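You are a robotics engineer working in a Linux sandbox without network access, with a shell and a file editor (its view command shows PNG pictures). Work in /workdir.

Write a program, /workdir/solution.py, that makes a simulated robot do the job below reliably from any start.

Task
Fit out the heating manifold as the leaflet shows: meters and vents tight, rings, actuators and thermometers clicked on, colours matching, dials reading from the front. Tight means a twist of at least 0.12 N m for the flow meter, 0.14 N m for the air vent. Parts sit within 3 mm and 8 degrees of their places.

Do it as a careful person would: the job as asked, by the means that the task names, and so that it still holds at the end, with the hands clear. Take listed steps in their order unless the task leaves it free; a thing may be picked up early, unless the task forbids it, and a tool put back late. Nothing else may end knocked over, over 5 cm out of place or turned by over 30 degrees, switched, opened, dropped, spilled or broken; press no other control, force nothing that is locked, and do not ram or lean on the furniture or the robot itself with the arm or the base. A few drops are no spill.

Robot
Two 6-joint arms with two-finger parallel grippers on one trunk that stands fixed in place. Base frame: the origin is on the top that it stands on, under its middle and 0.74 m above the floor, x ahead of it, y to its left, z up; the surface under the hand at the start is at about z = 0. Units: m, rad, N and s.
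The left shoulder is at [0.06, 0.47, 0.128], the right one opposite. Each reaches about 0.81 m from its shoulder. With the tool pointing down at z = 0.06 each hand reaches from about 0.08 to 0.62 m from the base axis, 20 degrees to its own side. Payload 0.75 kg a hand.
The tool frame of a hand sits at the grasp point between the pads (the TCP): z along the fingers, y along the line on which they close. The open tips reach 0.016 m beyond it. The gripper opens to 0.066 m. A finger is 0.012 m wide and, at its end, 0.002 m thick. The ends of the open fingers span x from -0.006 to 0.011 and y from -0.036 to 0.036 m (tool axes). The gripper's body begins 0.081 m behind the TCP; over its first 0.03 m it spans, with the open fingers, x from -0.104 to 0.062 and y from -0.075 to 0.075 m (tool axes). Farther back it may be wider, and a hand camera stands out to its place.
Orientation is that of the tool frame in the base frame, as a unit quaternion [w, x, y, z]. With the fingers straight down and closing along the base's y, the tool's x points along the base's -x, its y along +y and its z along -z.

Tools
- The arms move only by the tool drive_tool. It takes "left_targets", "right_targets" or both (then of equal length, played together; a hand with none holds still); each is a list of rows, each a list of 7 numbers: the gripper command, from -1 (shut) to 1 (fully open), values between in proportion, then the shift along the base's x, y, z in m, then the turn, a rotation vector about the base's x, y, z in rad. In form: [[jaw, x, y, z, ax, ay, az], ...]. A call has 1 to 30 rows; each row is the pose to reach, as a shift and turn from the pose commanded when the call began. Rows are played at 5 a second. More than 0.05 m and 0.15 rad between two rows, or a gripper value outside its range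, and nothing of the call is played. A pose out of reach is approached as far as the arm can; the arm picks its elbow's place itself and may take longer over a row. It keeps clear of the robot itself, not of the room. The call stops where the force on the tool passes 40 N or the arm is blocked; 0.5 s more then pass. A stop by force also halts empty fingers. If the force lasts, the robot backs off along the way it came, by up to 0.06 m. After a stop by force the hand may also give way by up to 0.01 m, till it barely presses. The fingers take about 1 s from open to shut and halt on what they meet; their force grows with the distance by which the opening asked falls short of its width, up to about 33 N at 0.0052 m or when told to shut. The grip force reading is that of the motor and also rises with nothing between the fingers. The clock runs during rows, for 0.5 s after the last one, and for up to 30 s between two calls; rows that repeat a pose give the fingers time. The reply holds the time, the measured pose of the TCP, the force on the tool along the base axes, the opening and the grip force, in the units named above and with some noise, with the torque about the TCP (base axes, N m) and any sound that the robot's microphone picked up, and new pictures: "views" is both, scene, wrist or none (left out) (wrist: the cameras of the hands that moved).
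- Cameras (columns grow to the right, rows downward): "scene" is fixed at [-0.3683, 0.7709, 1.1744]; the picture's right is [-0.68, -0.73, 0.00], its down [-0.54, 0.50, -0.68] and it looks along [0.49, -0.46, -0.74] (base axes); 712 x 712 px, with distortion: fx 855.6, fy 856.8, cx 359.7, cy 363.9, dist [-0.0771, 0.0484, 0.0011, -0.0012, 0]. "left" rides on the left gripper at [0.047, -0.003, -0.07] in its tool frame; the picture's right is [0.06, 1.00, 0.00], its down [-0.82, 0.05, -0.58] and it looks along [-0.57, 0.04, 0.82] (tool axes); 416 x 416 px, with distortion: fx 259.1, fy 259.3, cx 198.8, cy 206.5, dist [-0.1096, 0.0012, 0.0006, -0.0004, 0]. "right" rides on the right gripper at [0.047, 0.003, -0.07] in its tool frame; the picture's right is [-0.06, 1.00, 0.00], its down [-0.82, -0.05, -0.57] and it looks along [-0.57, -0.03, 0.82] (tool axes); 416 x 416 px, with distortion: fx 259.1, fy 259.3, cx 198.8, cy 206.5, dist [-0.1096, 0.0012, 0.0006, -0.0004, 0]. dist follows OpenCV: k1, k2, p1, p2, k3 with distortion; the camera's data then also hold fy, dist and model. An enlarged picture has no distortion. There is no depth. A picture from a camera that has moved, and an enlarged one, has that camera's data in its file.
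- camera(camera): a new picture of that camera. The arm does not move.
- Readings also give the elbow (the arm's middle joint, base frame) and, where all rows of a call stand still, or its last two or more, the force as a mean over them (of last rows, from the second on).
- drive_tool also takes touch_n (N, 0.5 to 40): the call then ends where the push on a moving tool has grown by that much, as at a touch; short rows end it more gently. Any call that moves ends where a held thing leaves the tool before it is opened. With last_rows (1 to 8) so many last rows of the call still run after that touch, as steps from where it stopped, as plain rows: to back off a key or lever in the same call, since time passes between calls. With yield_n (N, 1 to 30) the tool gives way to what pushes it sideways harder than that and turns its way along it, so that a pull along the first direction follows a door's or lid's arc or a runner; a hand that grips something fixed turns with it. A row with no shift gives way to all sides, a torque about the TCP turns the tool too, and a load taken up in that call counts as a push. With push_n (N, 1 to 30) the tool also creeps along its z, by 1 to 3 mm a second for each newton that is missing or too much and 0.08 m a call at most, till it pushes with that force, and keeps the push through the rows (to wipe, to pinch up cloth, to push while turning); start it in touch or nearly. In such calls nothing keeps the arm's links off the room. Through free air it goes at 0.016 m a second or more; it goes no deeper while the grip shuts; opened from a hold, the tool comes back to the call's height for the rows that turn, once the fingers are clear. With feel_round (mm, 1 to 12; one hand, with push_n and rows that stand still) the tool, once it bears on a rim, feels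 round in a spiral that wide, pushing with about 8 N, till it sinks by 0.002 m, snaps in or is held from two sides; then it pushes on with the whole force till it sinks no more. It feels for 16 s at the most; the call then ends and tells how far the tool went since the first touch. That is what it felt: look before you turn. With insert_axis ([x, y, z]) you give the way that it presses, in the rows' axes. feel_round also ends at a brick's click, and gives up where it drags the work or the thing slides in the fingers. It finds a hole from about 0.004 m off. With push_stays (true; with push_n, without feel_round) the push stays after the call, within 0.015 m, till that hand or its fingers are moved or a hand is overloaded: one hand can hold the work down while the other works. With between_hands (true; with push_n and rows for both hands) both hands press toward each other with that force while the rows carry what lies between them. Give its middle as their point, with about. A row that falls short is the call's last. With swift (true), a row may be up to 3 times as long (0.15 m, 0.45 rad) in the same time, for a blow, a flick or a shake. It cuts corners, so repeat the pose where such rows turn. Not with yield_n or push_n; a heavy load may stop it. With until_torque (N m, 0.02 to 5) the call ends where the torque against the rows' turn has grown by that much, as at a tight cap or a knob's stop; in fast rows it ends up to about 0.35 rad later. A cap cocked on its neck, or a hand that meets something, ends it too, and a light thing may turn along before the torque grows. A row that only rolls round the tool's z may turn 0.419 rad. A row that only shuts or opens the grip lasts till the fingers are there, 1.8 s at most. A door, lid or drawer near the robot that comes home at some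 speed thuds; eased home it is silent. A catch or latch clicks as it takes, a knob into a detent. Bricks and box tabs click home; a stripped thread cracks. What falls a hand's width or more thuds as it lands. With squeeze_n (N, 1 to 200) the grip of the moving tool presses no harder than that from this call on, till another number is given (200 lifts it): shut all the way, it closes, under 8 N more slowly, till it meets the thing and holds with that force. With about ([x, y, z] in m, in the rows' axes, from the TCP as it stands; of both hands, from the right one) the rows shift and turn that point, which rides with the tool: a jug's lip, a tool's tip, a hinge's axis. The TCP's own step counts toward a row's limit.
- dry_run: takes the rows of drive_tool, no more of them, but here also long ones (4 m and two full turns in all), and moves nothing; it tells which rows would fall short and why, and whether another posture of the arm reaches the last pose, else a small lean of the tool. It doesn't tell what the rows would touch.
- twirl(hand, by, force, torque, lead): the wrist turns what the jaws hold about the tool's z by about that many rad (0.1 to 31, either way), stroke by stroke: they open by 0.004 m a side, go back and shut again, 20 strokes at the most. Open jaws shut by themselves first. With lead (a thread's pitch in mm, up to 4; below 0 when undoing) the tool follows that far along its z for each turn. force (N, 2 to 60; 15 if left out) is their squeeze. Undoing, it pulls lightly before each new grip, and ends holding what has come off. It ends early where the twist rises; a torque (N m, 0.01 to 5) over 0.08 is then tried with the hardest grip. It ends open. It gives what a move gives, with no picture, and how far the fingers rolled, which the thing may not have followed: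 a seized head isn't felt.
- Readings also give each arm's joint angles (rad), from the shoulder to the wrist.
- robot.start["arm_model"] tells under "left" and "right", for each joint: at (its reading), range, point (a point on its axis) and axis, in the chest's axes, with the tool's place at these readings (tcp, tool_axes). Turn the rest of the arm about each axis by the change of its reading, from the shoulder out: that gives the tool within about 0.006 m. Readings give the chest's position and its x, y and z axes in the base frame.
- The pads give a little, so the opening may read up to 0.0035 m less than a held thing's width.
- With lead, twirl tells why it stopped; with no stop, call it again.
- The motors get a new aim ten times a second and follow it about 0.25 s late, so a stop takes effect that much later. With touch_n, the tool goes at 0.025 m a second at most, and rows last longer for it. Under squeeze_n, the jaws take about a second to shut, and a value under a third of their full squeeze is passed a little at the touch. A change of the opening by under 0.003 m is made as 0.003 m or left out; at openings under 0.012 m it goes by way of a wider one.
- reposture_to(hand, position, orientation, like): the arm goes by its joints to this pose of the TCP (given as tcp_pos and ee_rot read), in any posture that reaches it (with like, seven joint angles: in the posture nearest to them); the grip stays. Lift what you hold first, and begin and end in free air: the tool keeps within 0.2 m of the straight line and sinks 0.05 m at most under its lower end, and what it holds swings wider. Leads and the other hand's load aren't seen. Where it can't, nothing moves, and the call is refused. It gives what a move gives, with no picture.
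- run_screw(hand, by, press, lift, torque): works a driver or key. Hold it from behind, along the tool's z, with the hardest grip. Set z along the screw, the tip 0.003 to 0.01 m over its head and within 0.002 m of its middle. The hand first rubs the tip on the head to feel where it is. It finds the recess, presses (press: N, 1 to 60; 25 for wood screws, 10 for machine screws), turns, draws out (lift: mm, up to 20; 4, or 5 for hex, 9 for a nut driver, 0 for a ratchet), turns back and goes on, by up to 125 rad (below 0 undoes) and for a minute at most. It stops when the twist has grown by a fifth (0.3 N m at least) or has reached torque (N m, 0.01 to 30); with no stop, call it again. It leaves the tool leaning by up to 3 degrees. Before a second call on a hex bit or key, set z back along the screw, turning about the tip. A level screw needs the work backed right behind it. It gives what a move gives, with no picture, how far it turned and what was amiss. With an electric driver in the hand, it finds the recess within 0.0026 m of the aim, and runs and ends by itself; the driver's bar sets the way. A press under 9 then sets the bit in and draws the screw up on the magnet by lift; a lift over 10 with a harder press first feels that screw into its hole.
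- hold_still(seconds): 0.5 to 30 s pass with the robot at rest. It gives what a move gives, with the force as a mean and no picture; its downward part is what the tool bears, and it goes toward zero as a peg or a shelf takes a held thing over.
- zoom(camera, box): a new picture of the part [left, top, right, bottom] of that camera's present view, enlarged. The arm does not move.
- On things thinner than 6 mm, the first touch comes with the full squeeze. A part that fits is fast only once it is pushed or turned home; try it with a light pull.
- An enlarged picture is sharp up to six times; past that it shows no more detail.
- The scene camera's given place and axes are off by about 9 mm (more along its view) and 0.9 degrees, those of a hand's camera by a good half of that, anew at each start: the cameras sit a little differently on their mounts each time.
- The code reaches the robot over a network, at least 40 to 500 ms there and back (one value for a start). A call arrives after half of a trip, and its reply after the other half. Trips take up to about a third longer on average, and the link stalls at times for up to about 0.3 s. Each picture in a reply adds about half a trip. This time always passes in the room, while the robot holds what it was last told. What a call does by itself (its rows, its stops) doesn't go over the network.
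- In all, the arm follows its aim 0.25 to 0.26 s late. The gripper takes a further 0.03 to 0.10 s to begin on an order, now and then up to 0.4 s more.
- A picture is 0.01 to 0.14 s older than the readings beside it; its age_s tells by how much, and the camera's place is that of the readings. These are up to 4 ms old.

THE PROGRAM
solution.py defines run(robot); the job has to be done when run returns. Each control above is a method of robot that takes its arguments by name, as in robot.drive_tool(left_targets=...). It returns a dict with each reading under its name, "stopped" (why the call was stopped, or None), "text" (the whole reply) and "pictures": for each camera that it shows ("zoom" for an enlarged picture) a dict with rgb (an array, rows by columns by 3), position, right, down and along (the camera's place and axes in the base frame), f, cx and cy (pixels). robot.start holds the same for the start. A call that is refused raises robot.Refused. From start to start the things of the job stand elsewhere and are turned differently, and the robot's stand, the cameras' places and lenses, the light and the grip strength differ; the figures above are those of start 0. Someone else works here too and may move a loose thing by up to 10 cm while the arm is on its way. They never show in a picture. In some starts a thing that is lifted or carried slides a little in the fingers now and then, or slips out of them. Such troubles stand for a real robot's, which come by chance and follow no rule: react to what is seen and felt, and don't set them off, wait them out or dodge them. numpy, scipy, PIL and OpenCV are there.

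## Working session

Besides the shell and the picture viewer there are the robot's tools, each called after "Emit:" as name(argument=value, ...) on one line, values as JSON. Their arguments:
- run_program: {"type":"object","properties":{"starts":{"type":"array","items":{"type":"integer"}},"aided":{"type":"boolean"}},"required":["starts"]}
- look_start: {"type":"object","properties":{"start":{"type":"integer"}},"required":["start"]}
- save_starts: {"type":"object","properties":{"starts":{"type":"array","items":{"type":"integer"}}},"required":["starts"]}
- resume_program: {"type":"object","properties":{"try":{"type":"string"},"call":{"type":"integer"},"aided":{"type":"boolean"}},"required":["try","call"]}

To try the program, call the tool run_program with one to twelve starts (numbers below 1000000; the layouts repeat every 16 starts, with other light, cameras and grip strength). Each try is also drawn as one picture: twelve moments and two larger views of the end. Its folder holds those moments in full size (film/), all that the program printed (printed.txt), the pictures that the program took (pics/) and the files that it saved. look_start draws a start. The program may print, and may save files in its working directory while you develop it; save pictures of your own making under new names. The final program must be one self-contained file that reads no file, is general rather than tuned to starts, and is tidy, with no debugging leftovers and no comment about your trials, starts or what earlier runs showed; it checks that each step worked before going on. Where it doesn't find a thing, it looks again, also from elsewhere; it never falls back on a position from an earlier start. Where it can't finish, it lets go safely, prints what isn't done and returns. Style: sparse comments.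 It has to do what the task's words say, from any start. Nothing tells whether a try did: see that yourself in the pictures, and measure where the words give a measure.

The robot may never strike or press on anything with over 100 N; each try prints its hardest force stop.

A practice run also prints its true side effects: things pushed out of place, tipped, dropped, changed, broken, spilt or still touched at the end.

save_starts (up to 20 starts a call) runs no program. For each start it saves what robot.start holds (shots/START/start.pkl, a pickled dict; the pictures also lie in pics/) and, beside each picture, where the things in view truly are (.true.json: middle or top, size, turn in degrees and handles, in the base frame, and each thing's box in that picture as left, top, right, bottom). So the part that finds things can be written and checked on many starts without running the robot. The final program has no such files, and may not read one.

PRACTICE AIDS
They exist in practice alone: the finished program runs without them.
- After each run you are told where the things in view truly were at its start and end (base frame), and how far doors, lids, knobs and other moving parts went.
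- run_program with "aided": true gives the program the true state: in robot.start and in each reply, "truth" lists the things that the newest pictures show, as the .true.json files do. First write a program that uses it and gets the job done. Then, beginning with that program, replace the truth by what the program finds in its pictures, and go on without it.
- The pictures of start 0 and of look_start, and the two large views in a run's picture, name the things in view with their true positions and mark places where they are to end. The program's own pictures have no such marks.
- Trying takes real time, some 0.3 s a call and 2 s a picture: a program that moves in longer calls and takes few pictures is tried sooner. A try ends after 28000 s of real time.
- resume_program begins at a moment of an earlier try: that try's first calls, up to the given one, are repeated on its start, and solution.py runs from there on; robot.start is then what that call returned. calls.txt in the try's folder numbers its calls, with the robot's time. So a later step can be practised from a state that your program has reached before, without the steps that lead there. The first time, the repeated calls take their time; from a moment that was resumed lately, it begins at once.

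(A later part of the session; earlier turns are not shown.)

View /workdir/v/a.png

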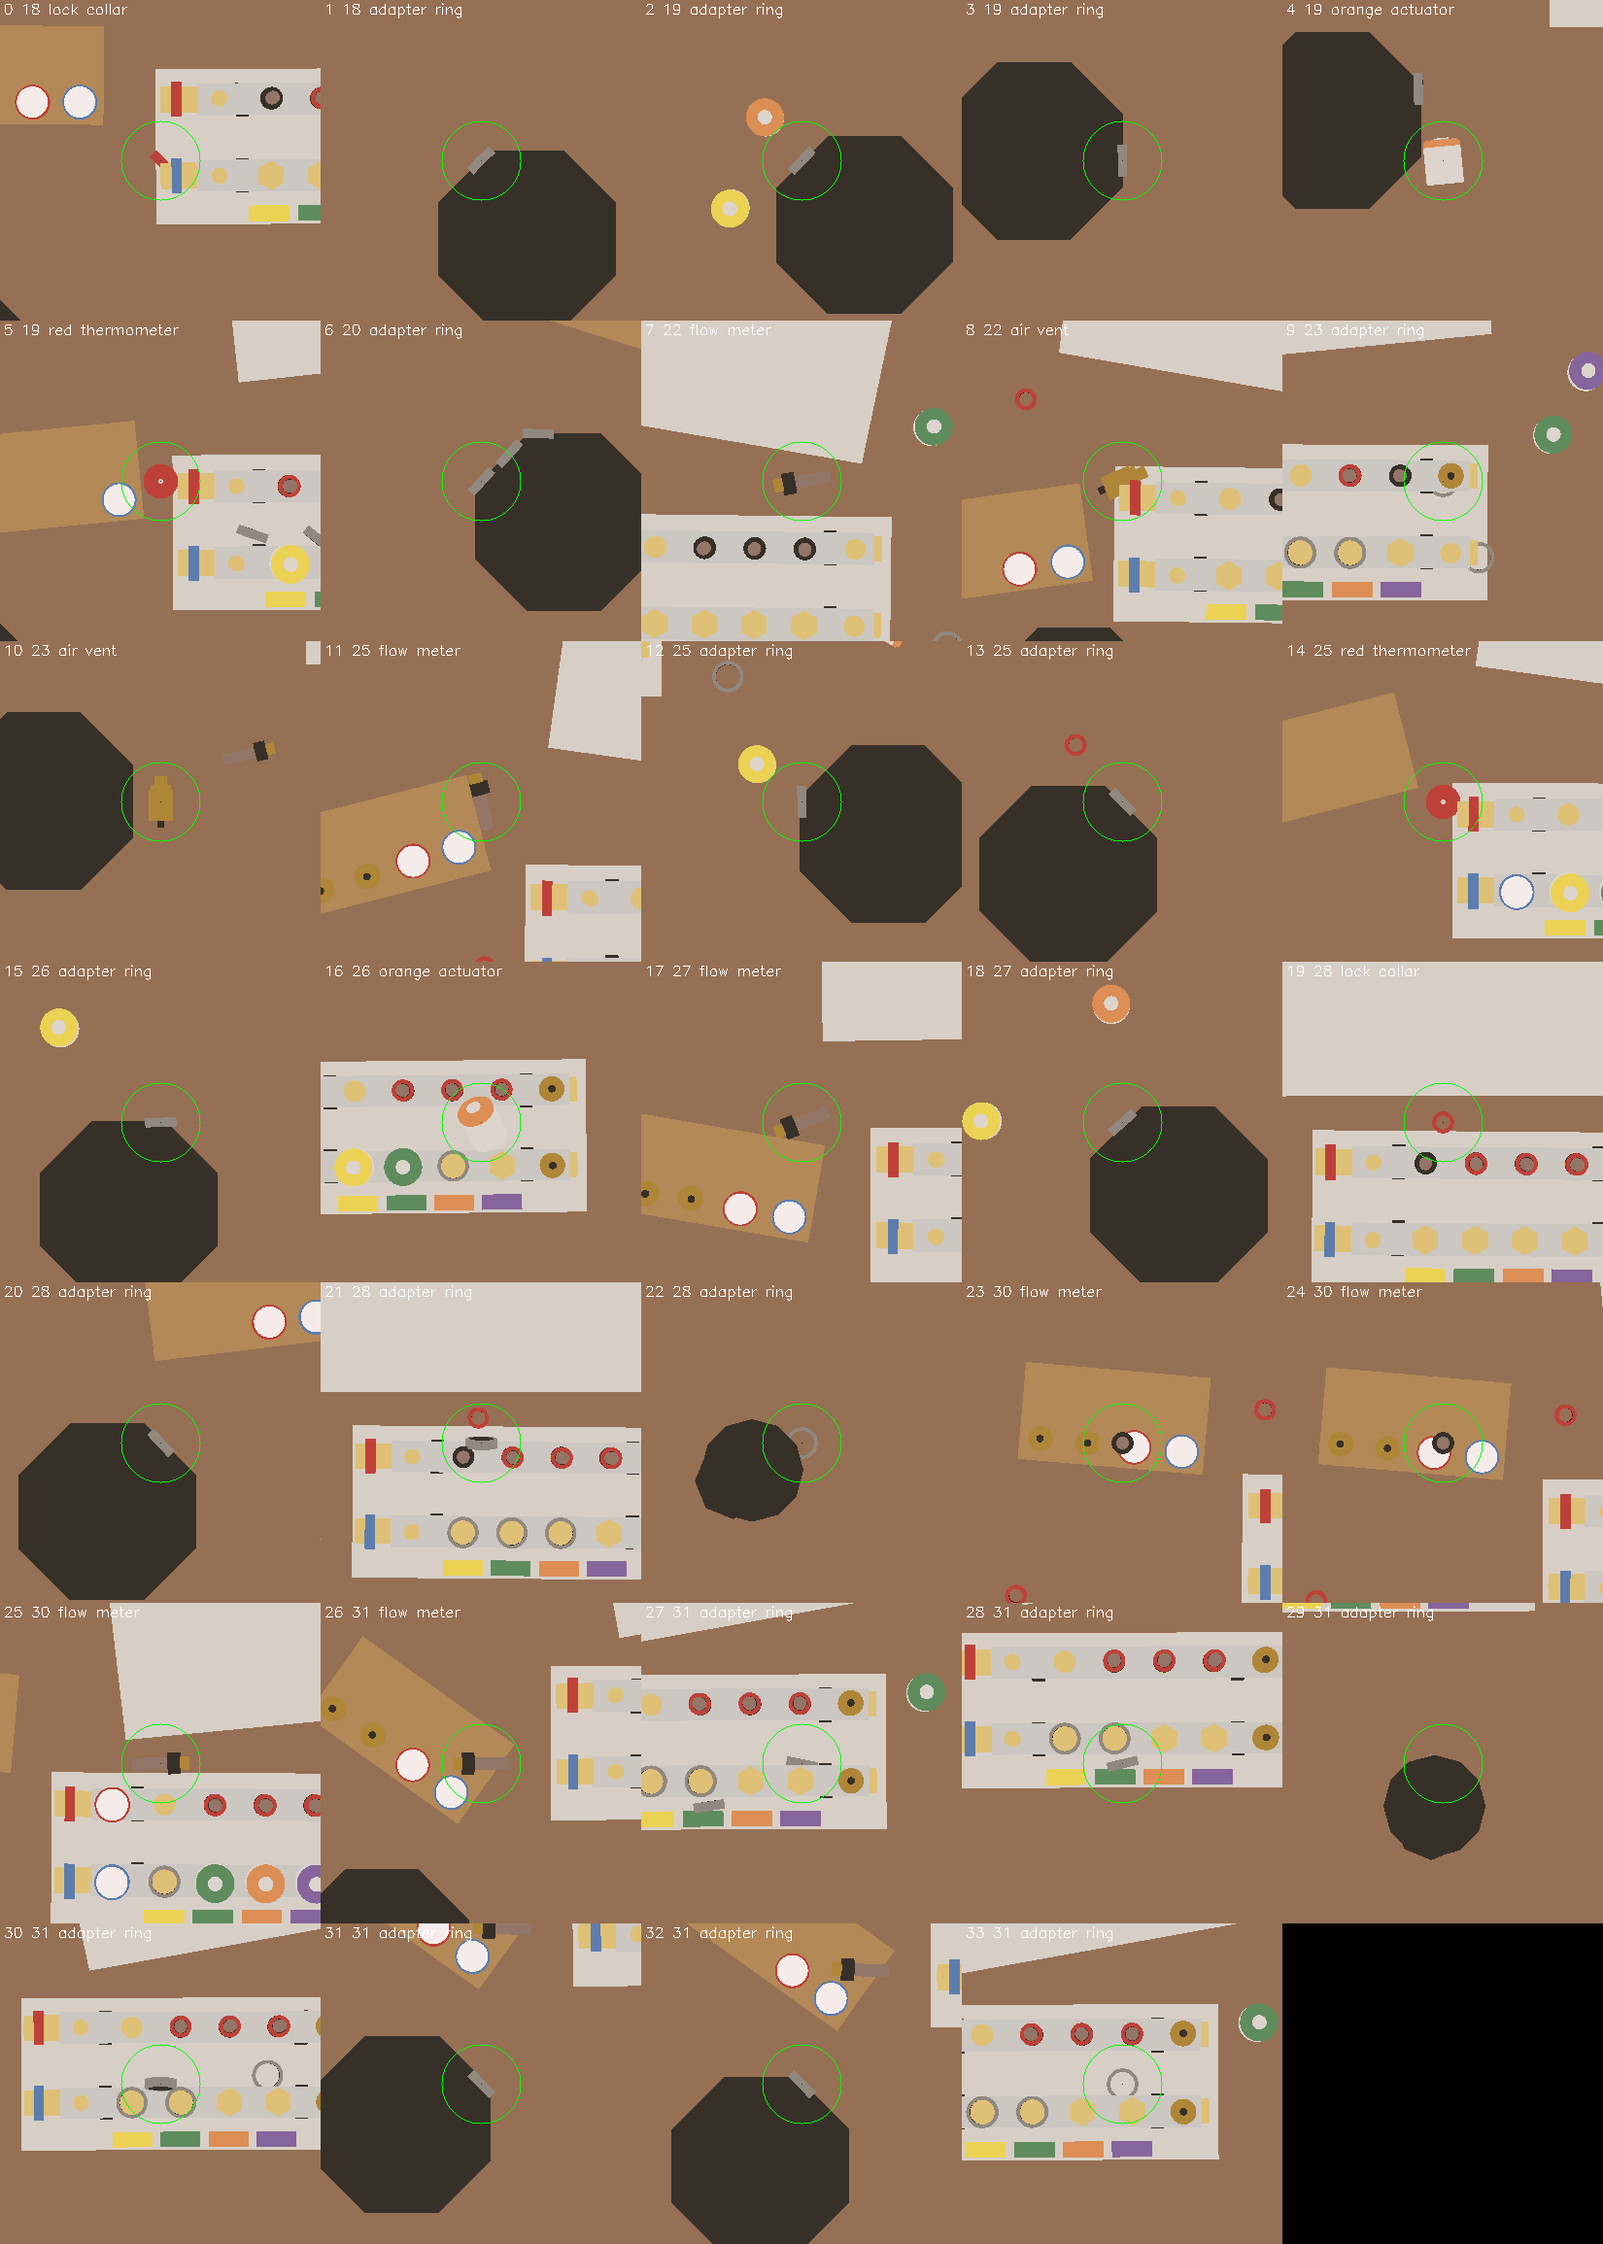

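```bash
cd /workdir; wc -l src/*; cat src/a_geom.py; cat src/d_arm.py
```

```text
  256 src/a_geom.py
  232 src/b_fit.py
  145 src/c_models.py
  363 src/d_arm.py
  347 src/e_world.py
  249 src/f_plan.py
  453 src/g_job.py
 2045 total
import itertools
import re

import numpy as np
import cv2
from scipy import ndimage
from scipy.optimize import linear_sum_assignment
from scipy.spatial import ConvexHull
from scipy.spatial.transform import Rotation

MM = 0.001
EX, EY, EZ = np.eye(3)
DOWN = np.diag([-1.0, 1.0, -1.0])


# ---------------------------------------------------------------- geometry

def rot(v):
    return cv2.Rodrigues(np.array(v, float))[0]


def rotvec(R):
    return Rotation.from_matrix(R).as_rotvec()


def norm(v):
    return float(np.linalg.norm(v))


def unit(v):
    return np.asarray(v, float) / max(norm(v), 1e-12)


def wrap(a):
    return (a + np.pi) % (2 * np.pi) - np.pi


def swing(a, b):
    """The smallest rotation vector that turns direction a into b."""
    axis = np.cross(a, b)
    return unit(axis) * np.arctan2(norm(axis), np.dot(a, b))


def heading(v):
    return float(np.arctan2(v[1], v[0]))


class Pose:
    def __init__(self, p=(0, 0, 0), R=None):
        self.p = np.array(p, float)
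        self.R = np.eye(3) if R is None else np.array(R, float)

    def __mul__(self, other):
        return Pose(self(other.p), self.R @ other.R)

    def __call__(self, points):
        return np.asarray(points, float) @ self.R.T + self.p

    def inv(self):
        return Pose(-self.p @ self.R, self.R.T)

    def moved(self, shift, turn=(0, 0, 0)):
        return Pose(self.p + shift, rot(turn) @ self.R)

    def minus(self, other):
        return np.r_[self.p - other.p, rotvec(self.R @ other.R.T)]

    @property
    def axis(self):
        return self.R[:, 2]

    @property
    def yaw(self):
        return heading(self.R[:, 0])


class View:
    """A picture with its lens and the pose of its camera."""

    def __init__(self, picture):
        u, _, v = np.linalg.svd(np.array([picture[k] for k in ("right", "down", "along")], float).T)
        self.given = self.pose = Pose(picture["position"], u @ v)
        self.f = np.array([picture["f"], picture.get("fy", picture["f"])], float)
        self.c = np.array([picture["cx"], picture["cy"]], float)
        self.dist = np.array(picture.get("dist", [0] * 5), float)
        self.rgb = np.asarray(picture["rgb"])
        self.image = self.rgb.astype(np.float32)
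        self.size = np.array(self.rgb.shape[1::-1])
        self.blocked = np.zeros(self.rgb.shape[:2], bool)
        self.tones = balanced(self.image)

    def pixel(self, local):
        depth = np.maximum(local[..., 2], 1e-4)
        x, y = local[..., 0] / depth, local[..., 1] / depth
        r = np.minimum(x * x + y * y, 2.5)
        k1, k2, p1, p2, k3 = self.dist
        g = 1 + r * (k1 + r * (k2 + r * k3))
        return np.stack([x * g + 2 * p1 * x * y + p2 * (r + 2 * x * x),
                         y * g + p1 * (r + 2 * y * y) + 2 * p2 * x * y], -1) * self.f + self.c

    def project(self, points):
        return self.pixel((np.asarray(points, float) - self.pose.p) @ self.pose.R)

    def rays(self, uv):
        uv = np.asarray(uv, float)
        local = np.concatenate([(uv - self.c) / self.f, np.ones(uv.shape[:-1] + (1,))], -1)
        for _ in range(12 if self.dist.any() else 0):
            local[..., :2] += 1.15 * (uv - self.pixel(local)) / self.f
        return local @ self.pose.R.T / np.linalg.norm(local, axis=-1, keepdims=True)

    def on_level(self, uv, z):
        d = self.rays(uv)
        return self.pose.p + d * ((z - self.pose.p[2]) / np.minimum(d[..., 2], -1e-3))[..., None]

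    def inside(self, uv, margin=0):
        return np.all((uv >= margin) & (uv <= self.size - 1 - margin), -1)

    def free(self, uv, margin=2):
        ij = np.clip(np.round(uv).astype(int), 0, self.size - 1)
        return self.inside(uv, margin) & ~self.blocked[ij[..., 1], ij[..., 0]]

    def sample(self, uv, image=None):
        image = self.image if image is None else image
        flat = uv.reshape(-1, 2)
        at = [flat[:, 1], flat[:, 0]]
        planes = [ndimage.map_coordinates(image[..., k], at, order=1, mode="nearest")
                  for k in range(image.shape[2])]
        return np.stack(planes, -1).reshape(uv.shape[:-1] + (-1,))


# ---------------------------------------------------------------- solids

class Lathe:
    """A turned solid; its profile is a chain of (radius, height) in mm."""

    def __init__(self, stuff, profile, at=(0, 0)):
        self.stuff = STUFF.index(stuff)
        self.profile = np.array(profile, float) * MM
        self.at = np.array([at[0], at[1], 0]) * MM
        low, high = self.profile[:, 1].min(), self.profile[:, 1].max()
        self.middle = self.at + EZ * (low + high) / 2
        self.girth, self.half = self.profile[:, 0].max(), (high - low) / 2
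        self.radius = np.hypot(self.girth, self.half)
        self.corners = np.array([(*xy, z) for r, z in self.profile for xy in polygon(r, 8, self.at[:2])])

    def distance(self, points):
        off = points - self.middle
        return np.maximum(np.hypot(off[:, 0], off[:, 1]) - self.girth, np.abs(off[:, 2]) - self.half)

    def cast(self, eye, d):
        o = eye - self.at
        best = np.full(len(d), np.inf)
        dd, od, oo = d[:, 0] ** 2 + d[:, 1] ** 2, d[:, :2] @ o[:2], o[:2] @ o[:2]
        for (r0, z0), (r1, z1) in zip(self.profile, self.profile[1:]):
            if abs(z1 - z0) < 1e-9:
                t = (z0 - o[2]) / d[:, 2]
                rr = oo + t * (2 * od + t * dd)
                best = np.where((t > 0) & (t < best) & ((rr - r0 * r0) * (rr - r1 * r1) <= 0), t, best)
                continue
            k = (r1 - r0) / (z1 - z0)
            r = r0 + k * (o[2] - z0)
            a, b = dd - (k * d[:, 2]) ** 2, od - r * k * d[:, 2]
            root = np.sqrt(b * b - a * (oo - r * r))
            for t in ((-b - root) / a, (-b + root) / a):
                z = o[2] + t * d[:, 2]
                best = np.where((t > 0) & (t < best) & ((z - z0) * (z - z1) <= 0), t, best)
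        return best

    def curves(self, eye, spacing):
        for r, z in self.profile:
            if r > 0:
                a = np.linspace(0, 2 * np.pi, int(2 * np.pi * r / spacing) + 6, endpoint=False)
                c, s = np.cos(a), np.sin(a)
                yield self.at + np.c_[r * c, r * s, z + 0 * a], np.c_[-s, c, 0 * a]
        o = eye - self.at
        for (r0, z0), (r1, z1) in zip(self.profile, self.profile[1:]):
            if abs(z1 - z0) > 1.5 * spacing:
                cos = (r0 + (r1 - r0) / (z1 - z0) * (o[2] - z0)) / max(np.hypot(o[0], o[1]), 1e-9)
                if abs(cos) < 1:
                    for a in np.arctan2(o[1], o[0]) + np.array([-1, 1]) * np.arccos(cos):
                        out = np.array([np.cos(a), np.sin(a), 0])
                        yield segment(self.at + r0 * out + z0 * EZ, self.at + r1 * out + z1 * EZ, spacing)


class Hull:
    """The convex hull of some corners (mm); without edges it only hides other things."""

    def __init__(self, stuff, corners, edges=True):
        self.stuff = STUFF.index(stuff)
        self.corners = np.array(corners, float) * MM
        hull = ConvexHull(self.corners)
        self.planes = np.unique(hull.equations.round(9), axis=0)
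        self.edges = sorted({tuple(np.sort(np.delete(hull.simplices[a], k)))
                             for a, around in enumerate(hull.neighbors) for k, b in enumerate(around)
                             if edges and hull.equations[a, :3] @ hull.equations[b, :3] < 0.9999})
        self.middle = self.corners.mean(0)
        self.radius = np.linalg.norm(self.corners - self.middle, axis=1).max()

    def distance(self, points):
        return (self.planes[:, :3] @ points.T + self.planes[:, 3:]).max(0)

    def cast(self, eye, d):
        rate = d @ self.planes[:, :3].T
        t = -(self.planes[:, :3] @ eye + self.planes[:, 3]) / rate
        enter, leave = np.where(rate < 0, t, -np.inf).max(1), np.where(rate > 0, t, np.inf).min(1)
        return np.where((enter <= leave) & (enter > 0), enter, np.inf)

    def curves(self, eye, spacing):
        for a, b in self.edges:
            if norm(self.corners[a] - self.corners[b]) > spacing:
                yield segment(self.corners[a], self.corners[b], spacing)


def segment(a, b, spacing):
    n = int(norm(b - a) / spacing + 0.37) + 1
    return a + np.outer((np.arange(n) + 0.5) / n, b - a), np.tile(unit(b - a), (n, 1))


def prism(stuff, outline, low, high, edges=True, order=(0, 1, 2)):
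    corners = np.array([(a, b, z) for a, b in outline for z in (low, high)])
    return Hull(stuff, corners[:, order], edges)


def box(stuff, x0, x1, y0, y1, z0, z1, edges=True):
    return prism(stuff, [(x0, y0), (x1, y0), (x1, y1), (x0, y1)], z0, z1, edges)


def polygon(radius, sides, at=(0, 0), phase=0.0):
    a = phase + 2 * np.pi * np.arange(sides) / sides
    return np.c_[np.cos(a), np.sin(a)] * radius + at


def skin(solid, spacing):
    """Points all over a convex solid."""
    weights = np.array([(a, b, 16 - a - b) for a in range(17) for b in range(17 - a)]) / 16
    points = (weights @ solid.corners[ConvexHull(solid.corners).simplices]).reshape(-1, 3)
    return np.r_[solid.corners, points[np.unique(np.round(points / spacing), axis=0, return_index=True)[1]]]


def cast(bodies, eye, rays):
    """Distance to the first surface along each ray, its stuff and its body (-1: the table)."""
    with np.errstate(all="ignore"):
        depth = np.full(len(rays), 9.0)
        stuff = np.full(len(rays), STUFF.index("wood"))
        owner = np.full(len(rays), -1)
        for index, (solids, pose) in enumerate(bodies):
            o, d = pose.inv()(eye), rays @ pose.R
            for solid in solids:
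                to = solid.middle - o
                near = np.flatnonzero((d @ to) ** 2 >= to @ to - solid.radius ** 2)
                if len(near):
                    t = solid.cast(o, d[near])
                    first = t < depth[near]
                    near = near[first]
                    depth[near], stuff[near], owner[near] = t[first], solid.stuff, index
    return depth, stuff, owner


# ---------------------------------------------------------------- the arms

JOINTS = (0, 1, 3, 4, 5, 6)
OPEN = 0.066
# Prior of the calibration: joint offsets, camera mount (shift, turn), base (shift, turn).
CALIBRATION = np.r_[0.015, 0.012, 0.015, 0.055, 0.04, 0.055, [0.005] * 3, [0.007] * 3,
                    0.03, 0.03, 0.005, 0.004, 0.004, 0.012]
BAND = np.array([0.0042, 0.002, 0.003, 0.0015, 0.001, 0.005])
STIFFNESS = np.array([60, 265, 227, 20, 70, 20])
READING_NOISE = np.r_[[0.00025] * 3, [0.0012] * 3]


class Mishap(Exception):
    """Something did not go as planned; the step has to look again."""


def floats(values):
    return [float(v) for v in values]


def about(point, v):
    R = rot(v)
    return Pose(point - R @ point, R)


class Chain:
    """Kinematics of one arm as its motors see it."""

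    def __init__(self, model, chest):
        self.axes, self.points, whole = [], [], Pose(chest)
        for j in JOINTS:
            axis, point = np.array(model["axis"][j]), np.array(model["point"][j])
            self.axes.append(whole.R @ unit(axis))
            self.points.append(whole(point))
            whole = whole * about(point, -unit(axis) * model["at"][j])
        self.tool = whole * Pose(model["tcp"], np.array(model["tool_axes"]).T)
        self.tool.R = rot(rotvec(self.tool.R))
        self.limits = np.array([model["range"][j] for j in JOINTS])
        self.shoulder, self.elbow, self.wrist = self.points[1], self.points[2], self.points[4]
        self.upper, self.fore = norm(self.elbow - self.shoulder), norm(self.wrist - self.elbow)
        self.wrist_in_tool = self.tool.inv()(self.wrist)

    def forward(self, q):
        """The tool's pose, and each joint's axis and a point on it."""
        whole, axes, points = Pose(), [], []
        for axis, point, angle in zip(self.axes, self.points, q):
            axes.append(whole.R @ axis)
            points.append(whole(point))
            whole = whole * about(point, axis * angle)
        return whole * self.tool, np.array(axes), np.array(points)

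    def pose(self, q):
        return self.forward(q)[0]

    def jacobian(self, q, point=None):
        tool, axes, points = self.forward(q)
        return np.r_[np.cross(axes, (tool.p if point is None else point) - points).T, axes.T]

    def inverse(self, pose, polish=2):
        """Elbow-up joint angles for a pose, and how far the wrist is from full stretch."""
        def elevation(v):
            return np.arctan2(v[2], v[0])

        to = pose(self.wrist_in_tool) - self.shoulder
        slack = self.upper + self.fore - norm(to)
        span = np.clip(norm(to), 0.05, self.upper + self.fore - 1e-4)
        upper = np.arctan2(to[2], np.hypot(*to[:2])) + np.arccos(
            (self.upper ** 2 + span ** 2 - self.fore ** 2) / (2 * self.upper * span))
        bend = np.arccos((span ** 2 - self.upper ** 2 - self.fore ** 2) / (2 * self.upper * self.fore))
        q = np.zeros(6)
        q[0] = np.arctan2(to[1], to[0]) * self.axes[0][2]
        q[1] = elevation(self.elbow - self.shoulder) - upper
        q[2] = wrap(elevation(self.wrist - self.elbow) - (upper - bend) - q[1])
        rest = self.pose(q).R.T @ pose.R
        roll, pitch = self.tool.R.T @ self.axes[3], self.tool.R.T @ self.axes[4]
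        frame = np.c_[roll, pitch, np.cross(roll, pitch)]
        q[3:] = Rotation.from_matrix(frame.T @ rest @ frame).as_euler("XYX")
        q[5] *= np.sign(self.axes[3] @ self.axes[5])
        for _ in range(polish if slack > 0.002 else 0):
            q += np.linalg.lstsq(self.jacobian(q), pose.minus(self.pose(q)), rcond=1e-3)[0]
        return q, slack


class Arm:
    """An arm that learns from its camera where its hand truly is, and allows for its joints' friction."""

    def __init__(self, robot, name):
        self.robot, self.name = robot, name
        self.chain = Chain(robot.start["arm_model"][name], robot.start["chest position"])
        self.forget()
        self.lean = np.zeros(6)
        self.jaw = 1.0
        self.held = self.hold = None
        self.target = None
        self.sounds = ""
        self.read(robot.start)
        self.aim = self.reading.R
        self.mount = self.reading.inv() * View(robot.start["pictures"][name]).given

    def read(self, reply):
        w, x, y, z = reply[self.name + "_ee_rot"]
        self.reading = Pose(reply[self.name + "_tcp_pos"], Rotation.from_quat([x, y, z, w]).as_matrix())
        self.q = self.chain.inverse(self.reading)[0]
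        self.width = reply[self.name + "_gripper_width"]
        self.force = np.array(reply[self.name + "_ft_force"])
        self.torque = np.array(reply[self.name + "_ft_torque"])
        self.sounds += str(reply.get("heard") or "")

    # ---- where the hand truly is

    def forget(self):
        self.error, self.error_covariance = np.zeros(18), np.diag(CALIBRATION ** 2)
        self.sightings, self.local = [], np.zeros(3)

    def base(self):
        return Pose(self.error[12:15] + self.local) * about(self.chain.shoulder, self.error[15:])

    @property
    def shoulder(self):
        return self.chain.shoulder + self.error[12:15]

    def true_pose(self, q):
        return self.base() * self.chain.pose(q + self.error[:6])

    @property
    def pose(self):
        return self.true_pose(self.q)

    @property
    def true_mount(self):
        return self.mount.moved(self.error[6:9], self.error[9:12])

    def joints_for(self, pose, polish=2):
        q, slack = self.chain.inverse(self.base().inv() * pose, polish)
        return q - self.error[:6], slack

    def allows(self, q):
        inside = np.all((q > self.chain.limits[:, 0] + 0.05) & (q < self.chain.limits[:, 1] - 0.05))
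        return inside and abs(q[3]) < 1.5 and q[4] > 0.25

    def reaches(self, pose, spare=0.007):
        q, slack = self.joints_for(pose, 0)
        return slack > spare and self.allows(q)

    def within_reach(self, pose):
        """The pose, with the fingers swung outwards as far as the arm needs to get there."""
        sideways = unit(np.cross(pose.p - self.shoulder, EZ))
        for angle in np.arange(0, 1.0, 0.01):
            swung = pose.moved(0, sideways * angle)
            if norm(swung(self.chain.wrist_in_tool) - self.shoulder) < self.chain.upper + self.chain.fore - 0.004:
                if swung.p[2] < 0.06 or self.joints_for(swung, 0)[0][4] < self.chain.limits[4, 1] - 0.04:
                    break
        return swung

    def camera_model(self, q):
        """The camera's pose and its derivative by the calibration; for q None, in the tool's frame."""
        slope = np.zeros((6, 18))
        if q is None:
            slope[:, 6:12] = np.eye(6)
            return self.true_mount, slope
        tool = self.true_pose(q)
        camera = tool * self.true_mount
        slope[:, :6] = self.chain.jacobian(q + self.error[:6], self.base().inv()(camera.p))
        slope[:, 6:12] = np.kron(np.eye(2), tool.R)
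        slope[:, 12:] = np.eye(6)
        slope[:3, 15:] = np.cross(np.eye(3), camera.p - self.chain.shoulder).T
        return camera, slope

    def calibrate(self, q, camera, covariance):
        self.sightings.append((q, camera, np.linalg.inv(covariance)))
        if len(self.sightings) > 50:
            del self.sightings[20]
        for _ in range(4 if len(self.sightings) < 12 else 1):
            normal = np.diag(CALIBRATION ** -2)
            pull = -normal @ self.error
            for q, seen, information in self.sightings:
                expected, slope = self.camera_model(q)
                miss = seen.minus(expected)
                weight = information / (1 + (miss @ information @ miss / 40 if len(self.sightings) > 8 else 0))
                normal = normal + slope.T @ weight @ slope
                pull = pull + slope.T @ weight @ miss
            self.error_covariance = np.linalg.inv(normal)
            self.error = self.error + self.error_covariance @ pull

    def fingers(self, tool=None):
        tool = self.pose if tool is None else tool
        return [(FINGERS[side], tool * Pose(side * EY * self.width / 2)) for side in (-1, 1)]

    def look(self):
        """A picture, taken again if the hand had not come to rest."""
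        for _ in range(3):
            reply = self.robot.camera(camera=self.name)
            self.sounds += str(reply.get("heard") or "")
            view = View(reply["pictures"][self.name])
            before, self.reading = self.reading, view.given * self.mount.inv()
            if norm(self.reading.minus(before) / READING_NOISE) < 2.5:
                break
        view.q = self.q = self.chain.inverse(self.reading)[0]
        view.pose = self.camera_model(view.q)[0]
        return view

    def sight(self, view, bodies, chosen, on_hand=False, focus=None):
        """Fits bodies of known place and learns from it; what error is left at the focus is allowed for locally."""
        q, self.local = None if on_hand else view.q, np.zeros(3)
        view.pose, slope = self.camera_model(q)
        noise = np.diag(READING_NOISE ** 2) * (0.2 if on_hand else 1)
        prior = slope @ self.error_covariance @ slope.T + 9 * noise
        fit = Fit(view, bodies, chosen, view.pose.p, np.linalg.cholesky(prior).T)
        spread = np.sqrt(np.trace(prior[:3, :3])) / 0.15 + np.sqrt(np.trace(prior[3:, 3:]))
        if spread > 0.03:
            fit.search((12, 8, 4) if spread > 0.06 else (5,), 9000 if spread > 0.06 else 600)
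        fit.refine((4, 3, 2, 1.5) if spread > 0.03 else (3, 1.5, 1.5))
        seen = fit.motion().inv() * view.pose
        good = fit.count > (40 if on_hand else 90) and fit.share > 0.5
        if good:
            information = np.linalg.inv(fit.covariance) - 0.999 * np.eye(6)
            unbiased = np.linalg.solve(information, np.linalg.solve(fit.covariance, fit.x))
            covariance = fit.freedom.T @ np.linalg.inv(information) @ fit.freedom
            self.calibrate(q, fit.motion(unbiased).inv() * view.pose, 3 * covariance + noise)
            if focus is not None:
                self.local = np.clip(0.7 * (focus - (self.camera_model(q)[0] * seen.inv())(focus)), -0.002, 0.002)
        view.pose = self.camera_model(view.q)[0]
        return good

    # ---- moving

    def lag(self, q, lean):
        """How far the joints' aim lies beyond where they come to rest."""
        _, axes, points = self.chain.forward(q)
        lever = np.cross(axes, points[5] - points)[:, 2]
        return lean * (BAND + np.abs(lever) * (0, 0.018, 0.012, 0, 0, 0)) + lever * (0, 0.035, 0.03, 0, 0, 0)

    def present_aim(self):
        """The joints' aim: known from the last move if the hand bears on something, else from where it rests."""
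        return self.q + self.lag(self.q, self.lean) if self.target is None else self.target

    def send(self, rows, target):
        rows = [[self.jaw] + floats(row) for row in rows]
        reply = self.robot.drive_tool(**{self.name + "_targets": rows})
        self.read(reply)
        stopped = reply["stopped"] or ""
        last = re.search(r"in row (\d+)", stopped)
        if "measured one" in stopped:
            self.aim, self.target, self.lean = self.reading.R, self.q, np.zeros(6)
        else:
            self.aim = rot(rows[min(int(last[1]), len(rows)) - 1 if last else -1][4:]) @ self.aim
            self.target = None if stopped else target
        return stopped

    def play(self, aims, jaw=None, bearing=False):
        """Sends the rows for a list of joint aims."""
        self.jaw = self.jaw if jaw is None else float(np.clip(2 * jaw / OPEN - 1, -1, 1))
        miss = rotvec(self.aim @ self.chain.pose(aims[0]).R.T)
        offset = np.r_[0, 0, 0, np.linalg.lstsq(self.chain.jacobian(aims[0])[3:, 3:], miss, rcond=0.05)[0]]
        poses = [self.chain.pose(aims[0] + offset)]
        for before, q in zip(aims, aims[1:]):
            step = self.chain.pose(q + offset).minus(poses[-1])
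            count = int(max(norm(step[:3]) / 0.047, norm(step[3:]) / 0.14)) + 1
            poses += [self.chain.pose(between + offset) for between in np.linspace(before, q, count + 1)[1:]]
        stopped = ""
        while len(poses) > 1 and not stopped:
            rows = []
            for pose in poses[1:31]:
                row = pose.minus(poses[0])
                if rows and norm(row[3:]) > 2.6:
                    break
                rows.append(row)
            poses = poses[len(rows):]
            stopped = self.send(rows, aims[-1] if bearing else None)
        if stopped and not bearing:
            raise Mishap(stopped)

    def roll(self, by):
        """Turns the last joint alone, clockwise as seen from the wrist; returns the twist that it meets."""
        count, sense = int(abs(by) / 0.415) + 1, np.sign(self.chain.axes[5] @ self.chain.tool.axis)
        rows = [np.r_[0, 0, 0, self.aim[:, 2] * by * (k + 1) / count] for k in range(count)]
        self.lean[5] = sense * np.sign(by)
        stopped = self.send(rows, self.present_aim() + sense * by * np.eye(6)[5])
        if stopped:
            raise Mishap(stopped)
        return -self.torque @ self.reading.axis

    def anchor(self):
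        """Tells the arm outright where it is, so that the way in which the tool is aimed is known."""
        aim = self.chain.pose(self.q + self.lag(self.q, 0))
        x, y, z, w = Rotation.from_matrix(aim.R).as_quat()
        self.read(self.robot.reposture_to(hand=self.name, position=floats(aim.p), orientation=floats([w, x, y, z]),
                                          like=floats(np.insert(self.q, 2, 0))))
        self.aim, self.target, self.lean = aim.R, None, np.zeros(6)

    def way(self, corners, start=None, step=0.01):
        """Joint angles along a way from corner to corner (true poses) that bends round the shoulder."""
        way, centre = [self.q if start is None else start], self.shoulder * (1, 1, 0)
        for corner in corners:
            first, last = way[-1], self.joints_for(self.within_reach(corner))[0]
            begin = self.true_pose(first)
            a, b = begin.p - centre, corner.p - centre
            turn = heading(b) - heading(a)
            b, axis = rot(-EZ * turn) @ b, rot(-EZ * turn) @ corner.axis
            count = int(max(norm(corner.p - begin.p), abs(last[5] - first[5]) / 10, norm(axis - begin.axis) / 3) / step)
            for t in np.arange(1, count + 1) / (count + 1):
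                bent = Pose(a + t * (b - a), rot(t * swing(begin.axis, axis)) @ begin.R)
                q = self.joints_for(self.within_reach(Pose(centre, rot(EZ * t * turn)) * bent), 0)[0]
                q[5] = first[5] + t * (last[5] - first[5])
                way.append(q)
            way.append(last)
        return np.array(way)

    def follow(self, corners, speed=0.04, jaw=None, bearing=False):
        """Goes along the corners at so many metres a row, easing out at the end."""
        way = self.way(corners)
        steps = [self.chain.pose(b).minus(self.chain.pose(a)) for a, b in zip(way, way[1:])]
        cost = np.r_[0, np.cumsum([max(norm(s[:3]) / speed, norm(s[3:]) / 0.125, 1e-6) for s in steps])]
        marks, rate = [cost[-1]], min(0.004 / speed, 0.5)
        while marks[-1] > 1e-9:
            marks.append(max(marks[-1] - min(rate, 0.35 + 0.5 * marks[-1]), 0))
            rate = min(2 * rate, 1)
        stops = np.array([np.interp(marks[::-1], cost, way[:, j]) for j in range(6)]).T
        aims = [self.present_aim()]
        for before, q in zip(stops, stops[1:]):
            self.lean = np.clip(self.lean + (q - before) / 0.001, -1, 1)
            aims.append(q + self.lag(q, self.lean))
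        self.play(aims, jaw, bearing)

    def nudge(self, goal):
        """A short move in which each joint that has to turn is taken through its dead band."""
        aims = [self.present_aim()]
        wanted = self.joints_for(goal)[0] - self.q
        turns = np.abs(wanted) > (0.0005, 0.0006, 0.0007, 0.0015, 0.0015, 0.006)
        wanted, self.lean = wanted * turns, np.where(turns, np.sign(wanted), self.lean)
        step = self.chain.jacobian(self.q) @ wanted
        count = int(max(norm(step[:3]) / 0.006, norm(step[3:]) / 0.05)) + 1
        aims += [q + self.lag(q, self.lean) for q in np.linspace(self.q, self.q + wanted, count + 1)[1:]]
        self.play(aims + aims[-1:])

    def settle(self, goal, tolerance, point=(0, 0, TIP), tries=3):
        """Nudges until a point that rides with the tool is where the goal puts it; returns the miss."""
        goal = self.within_reach(goal)
        for left in range(tries, -1, -1):
            miss = norm((goal(point) - self.pose(point)) * (1, 1, 0.5))
            if not left or miss < tolerance and norm(goal.minus(self.pose)[3:]) < 0.02:
                return miss
            self.nudge(goal)

    def bear(self, goal, force=0.0):
        """Aims at a pose near by and bears straight down there, whatever holds the hand back."""
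        q = self.joints_for(goal)[0]
        loaded = q - force * self.chain.jacobian(q)[2] / STIFFNESS
        first = self.present_aim()
        self.lean = np.clip((loaded - self.q) / 0.005, -1, 1)
        last = loaded + self.lag(q, self.lean)
        count = int(norm(self.chain.pose(last).p - self.chain.pose(first).p) / 0.006) + 1
        self.play([*np.linspace(first, last, count + 1), last], bearing=True)

    def grip(self, opening):
        self.play([self.present_aim()] * 2, opening, self.target is not None)


def hand_pose(p, yaw, tilt=0.0):
    """Fingers down; yaw is the way the camera looks, and tilt swings the fingers that way."""
    return Pose(p, rot(EZ * yaw) @ rot(-EY * tilt) @ DOWN)
```

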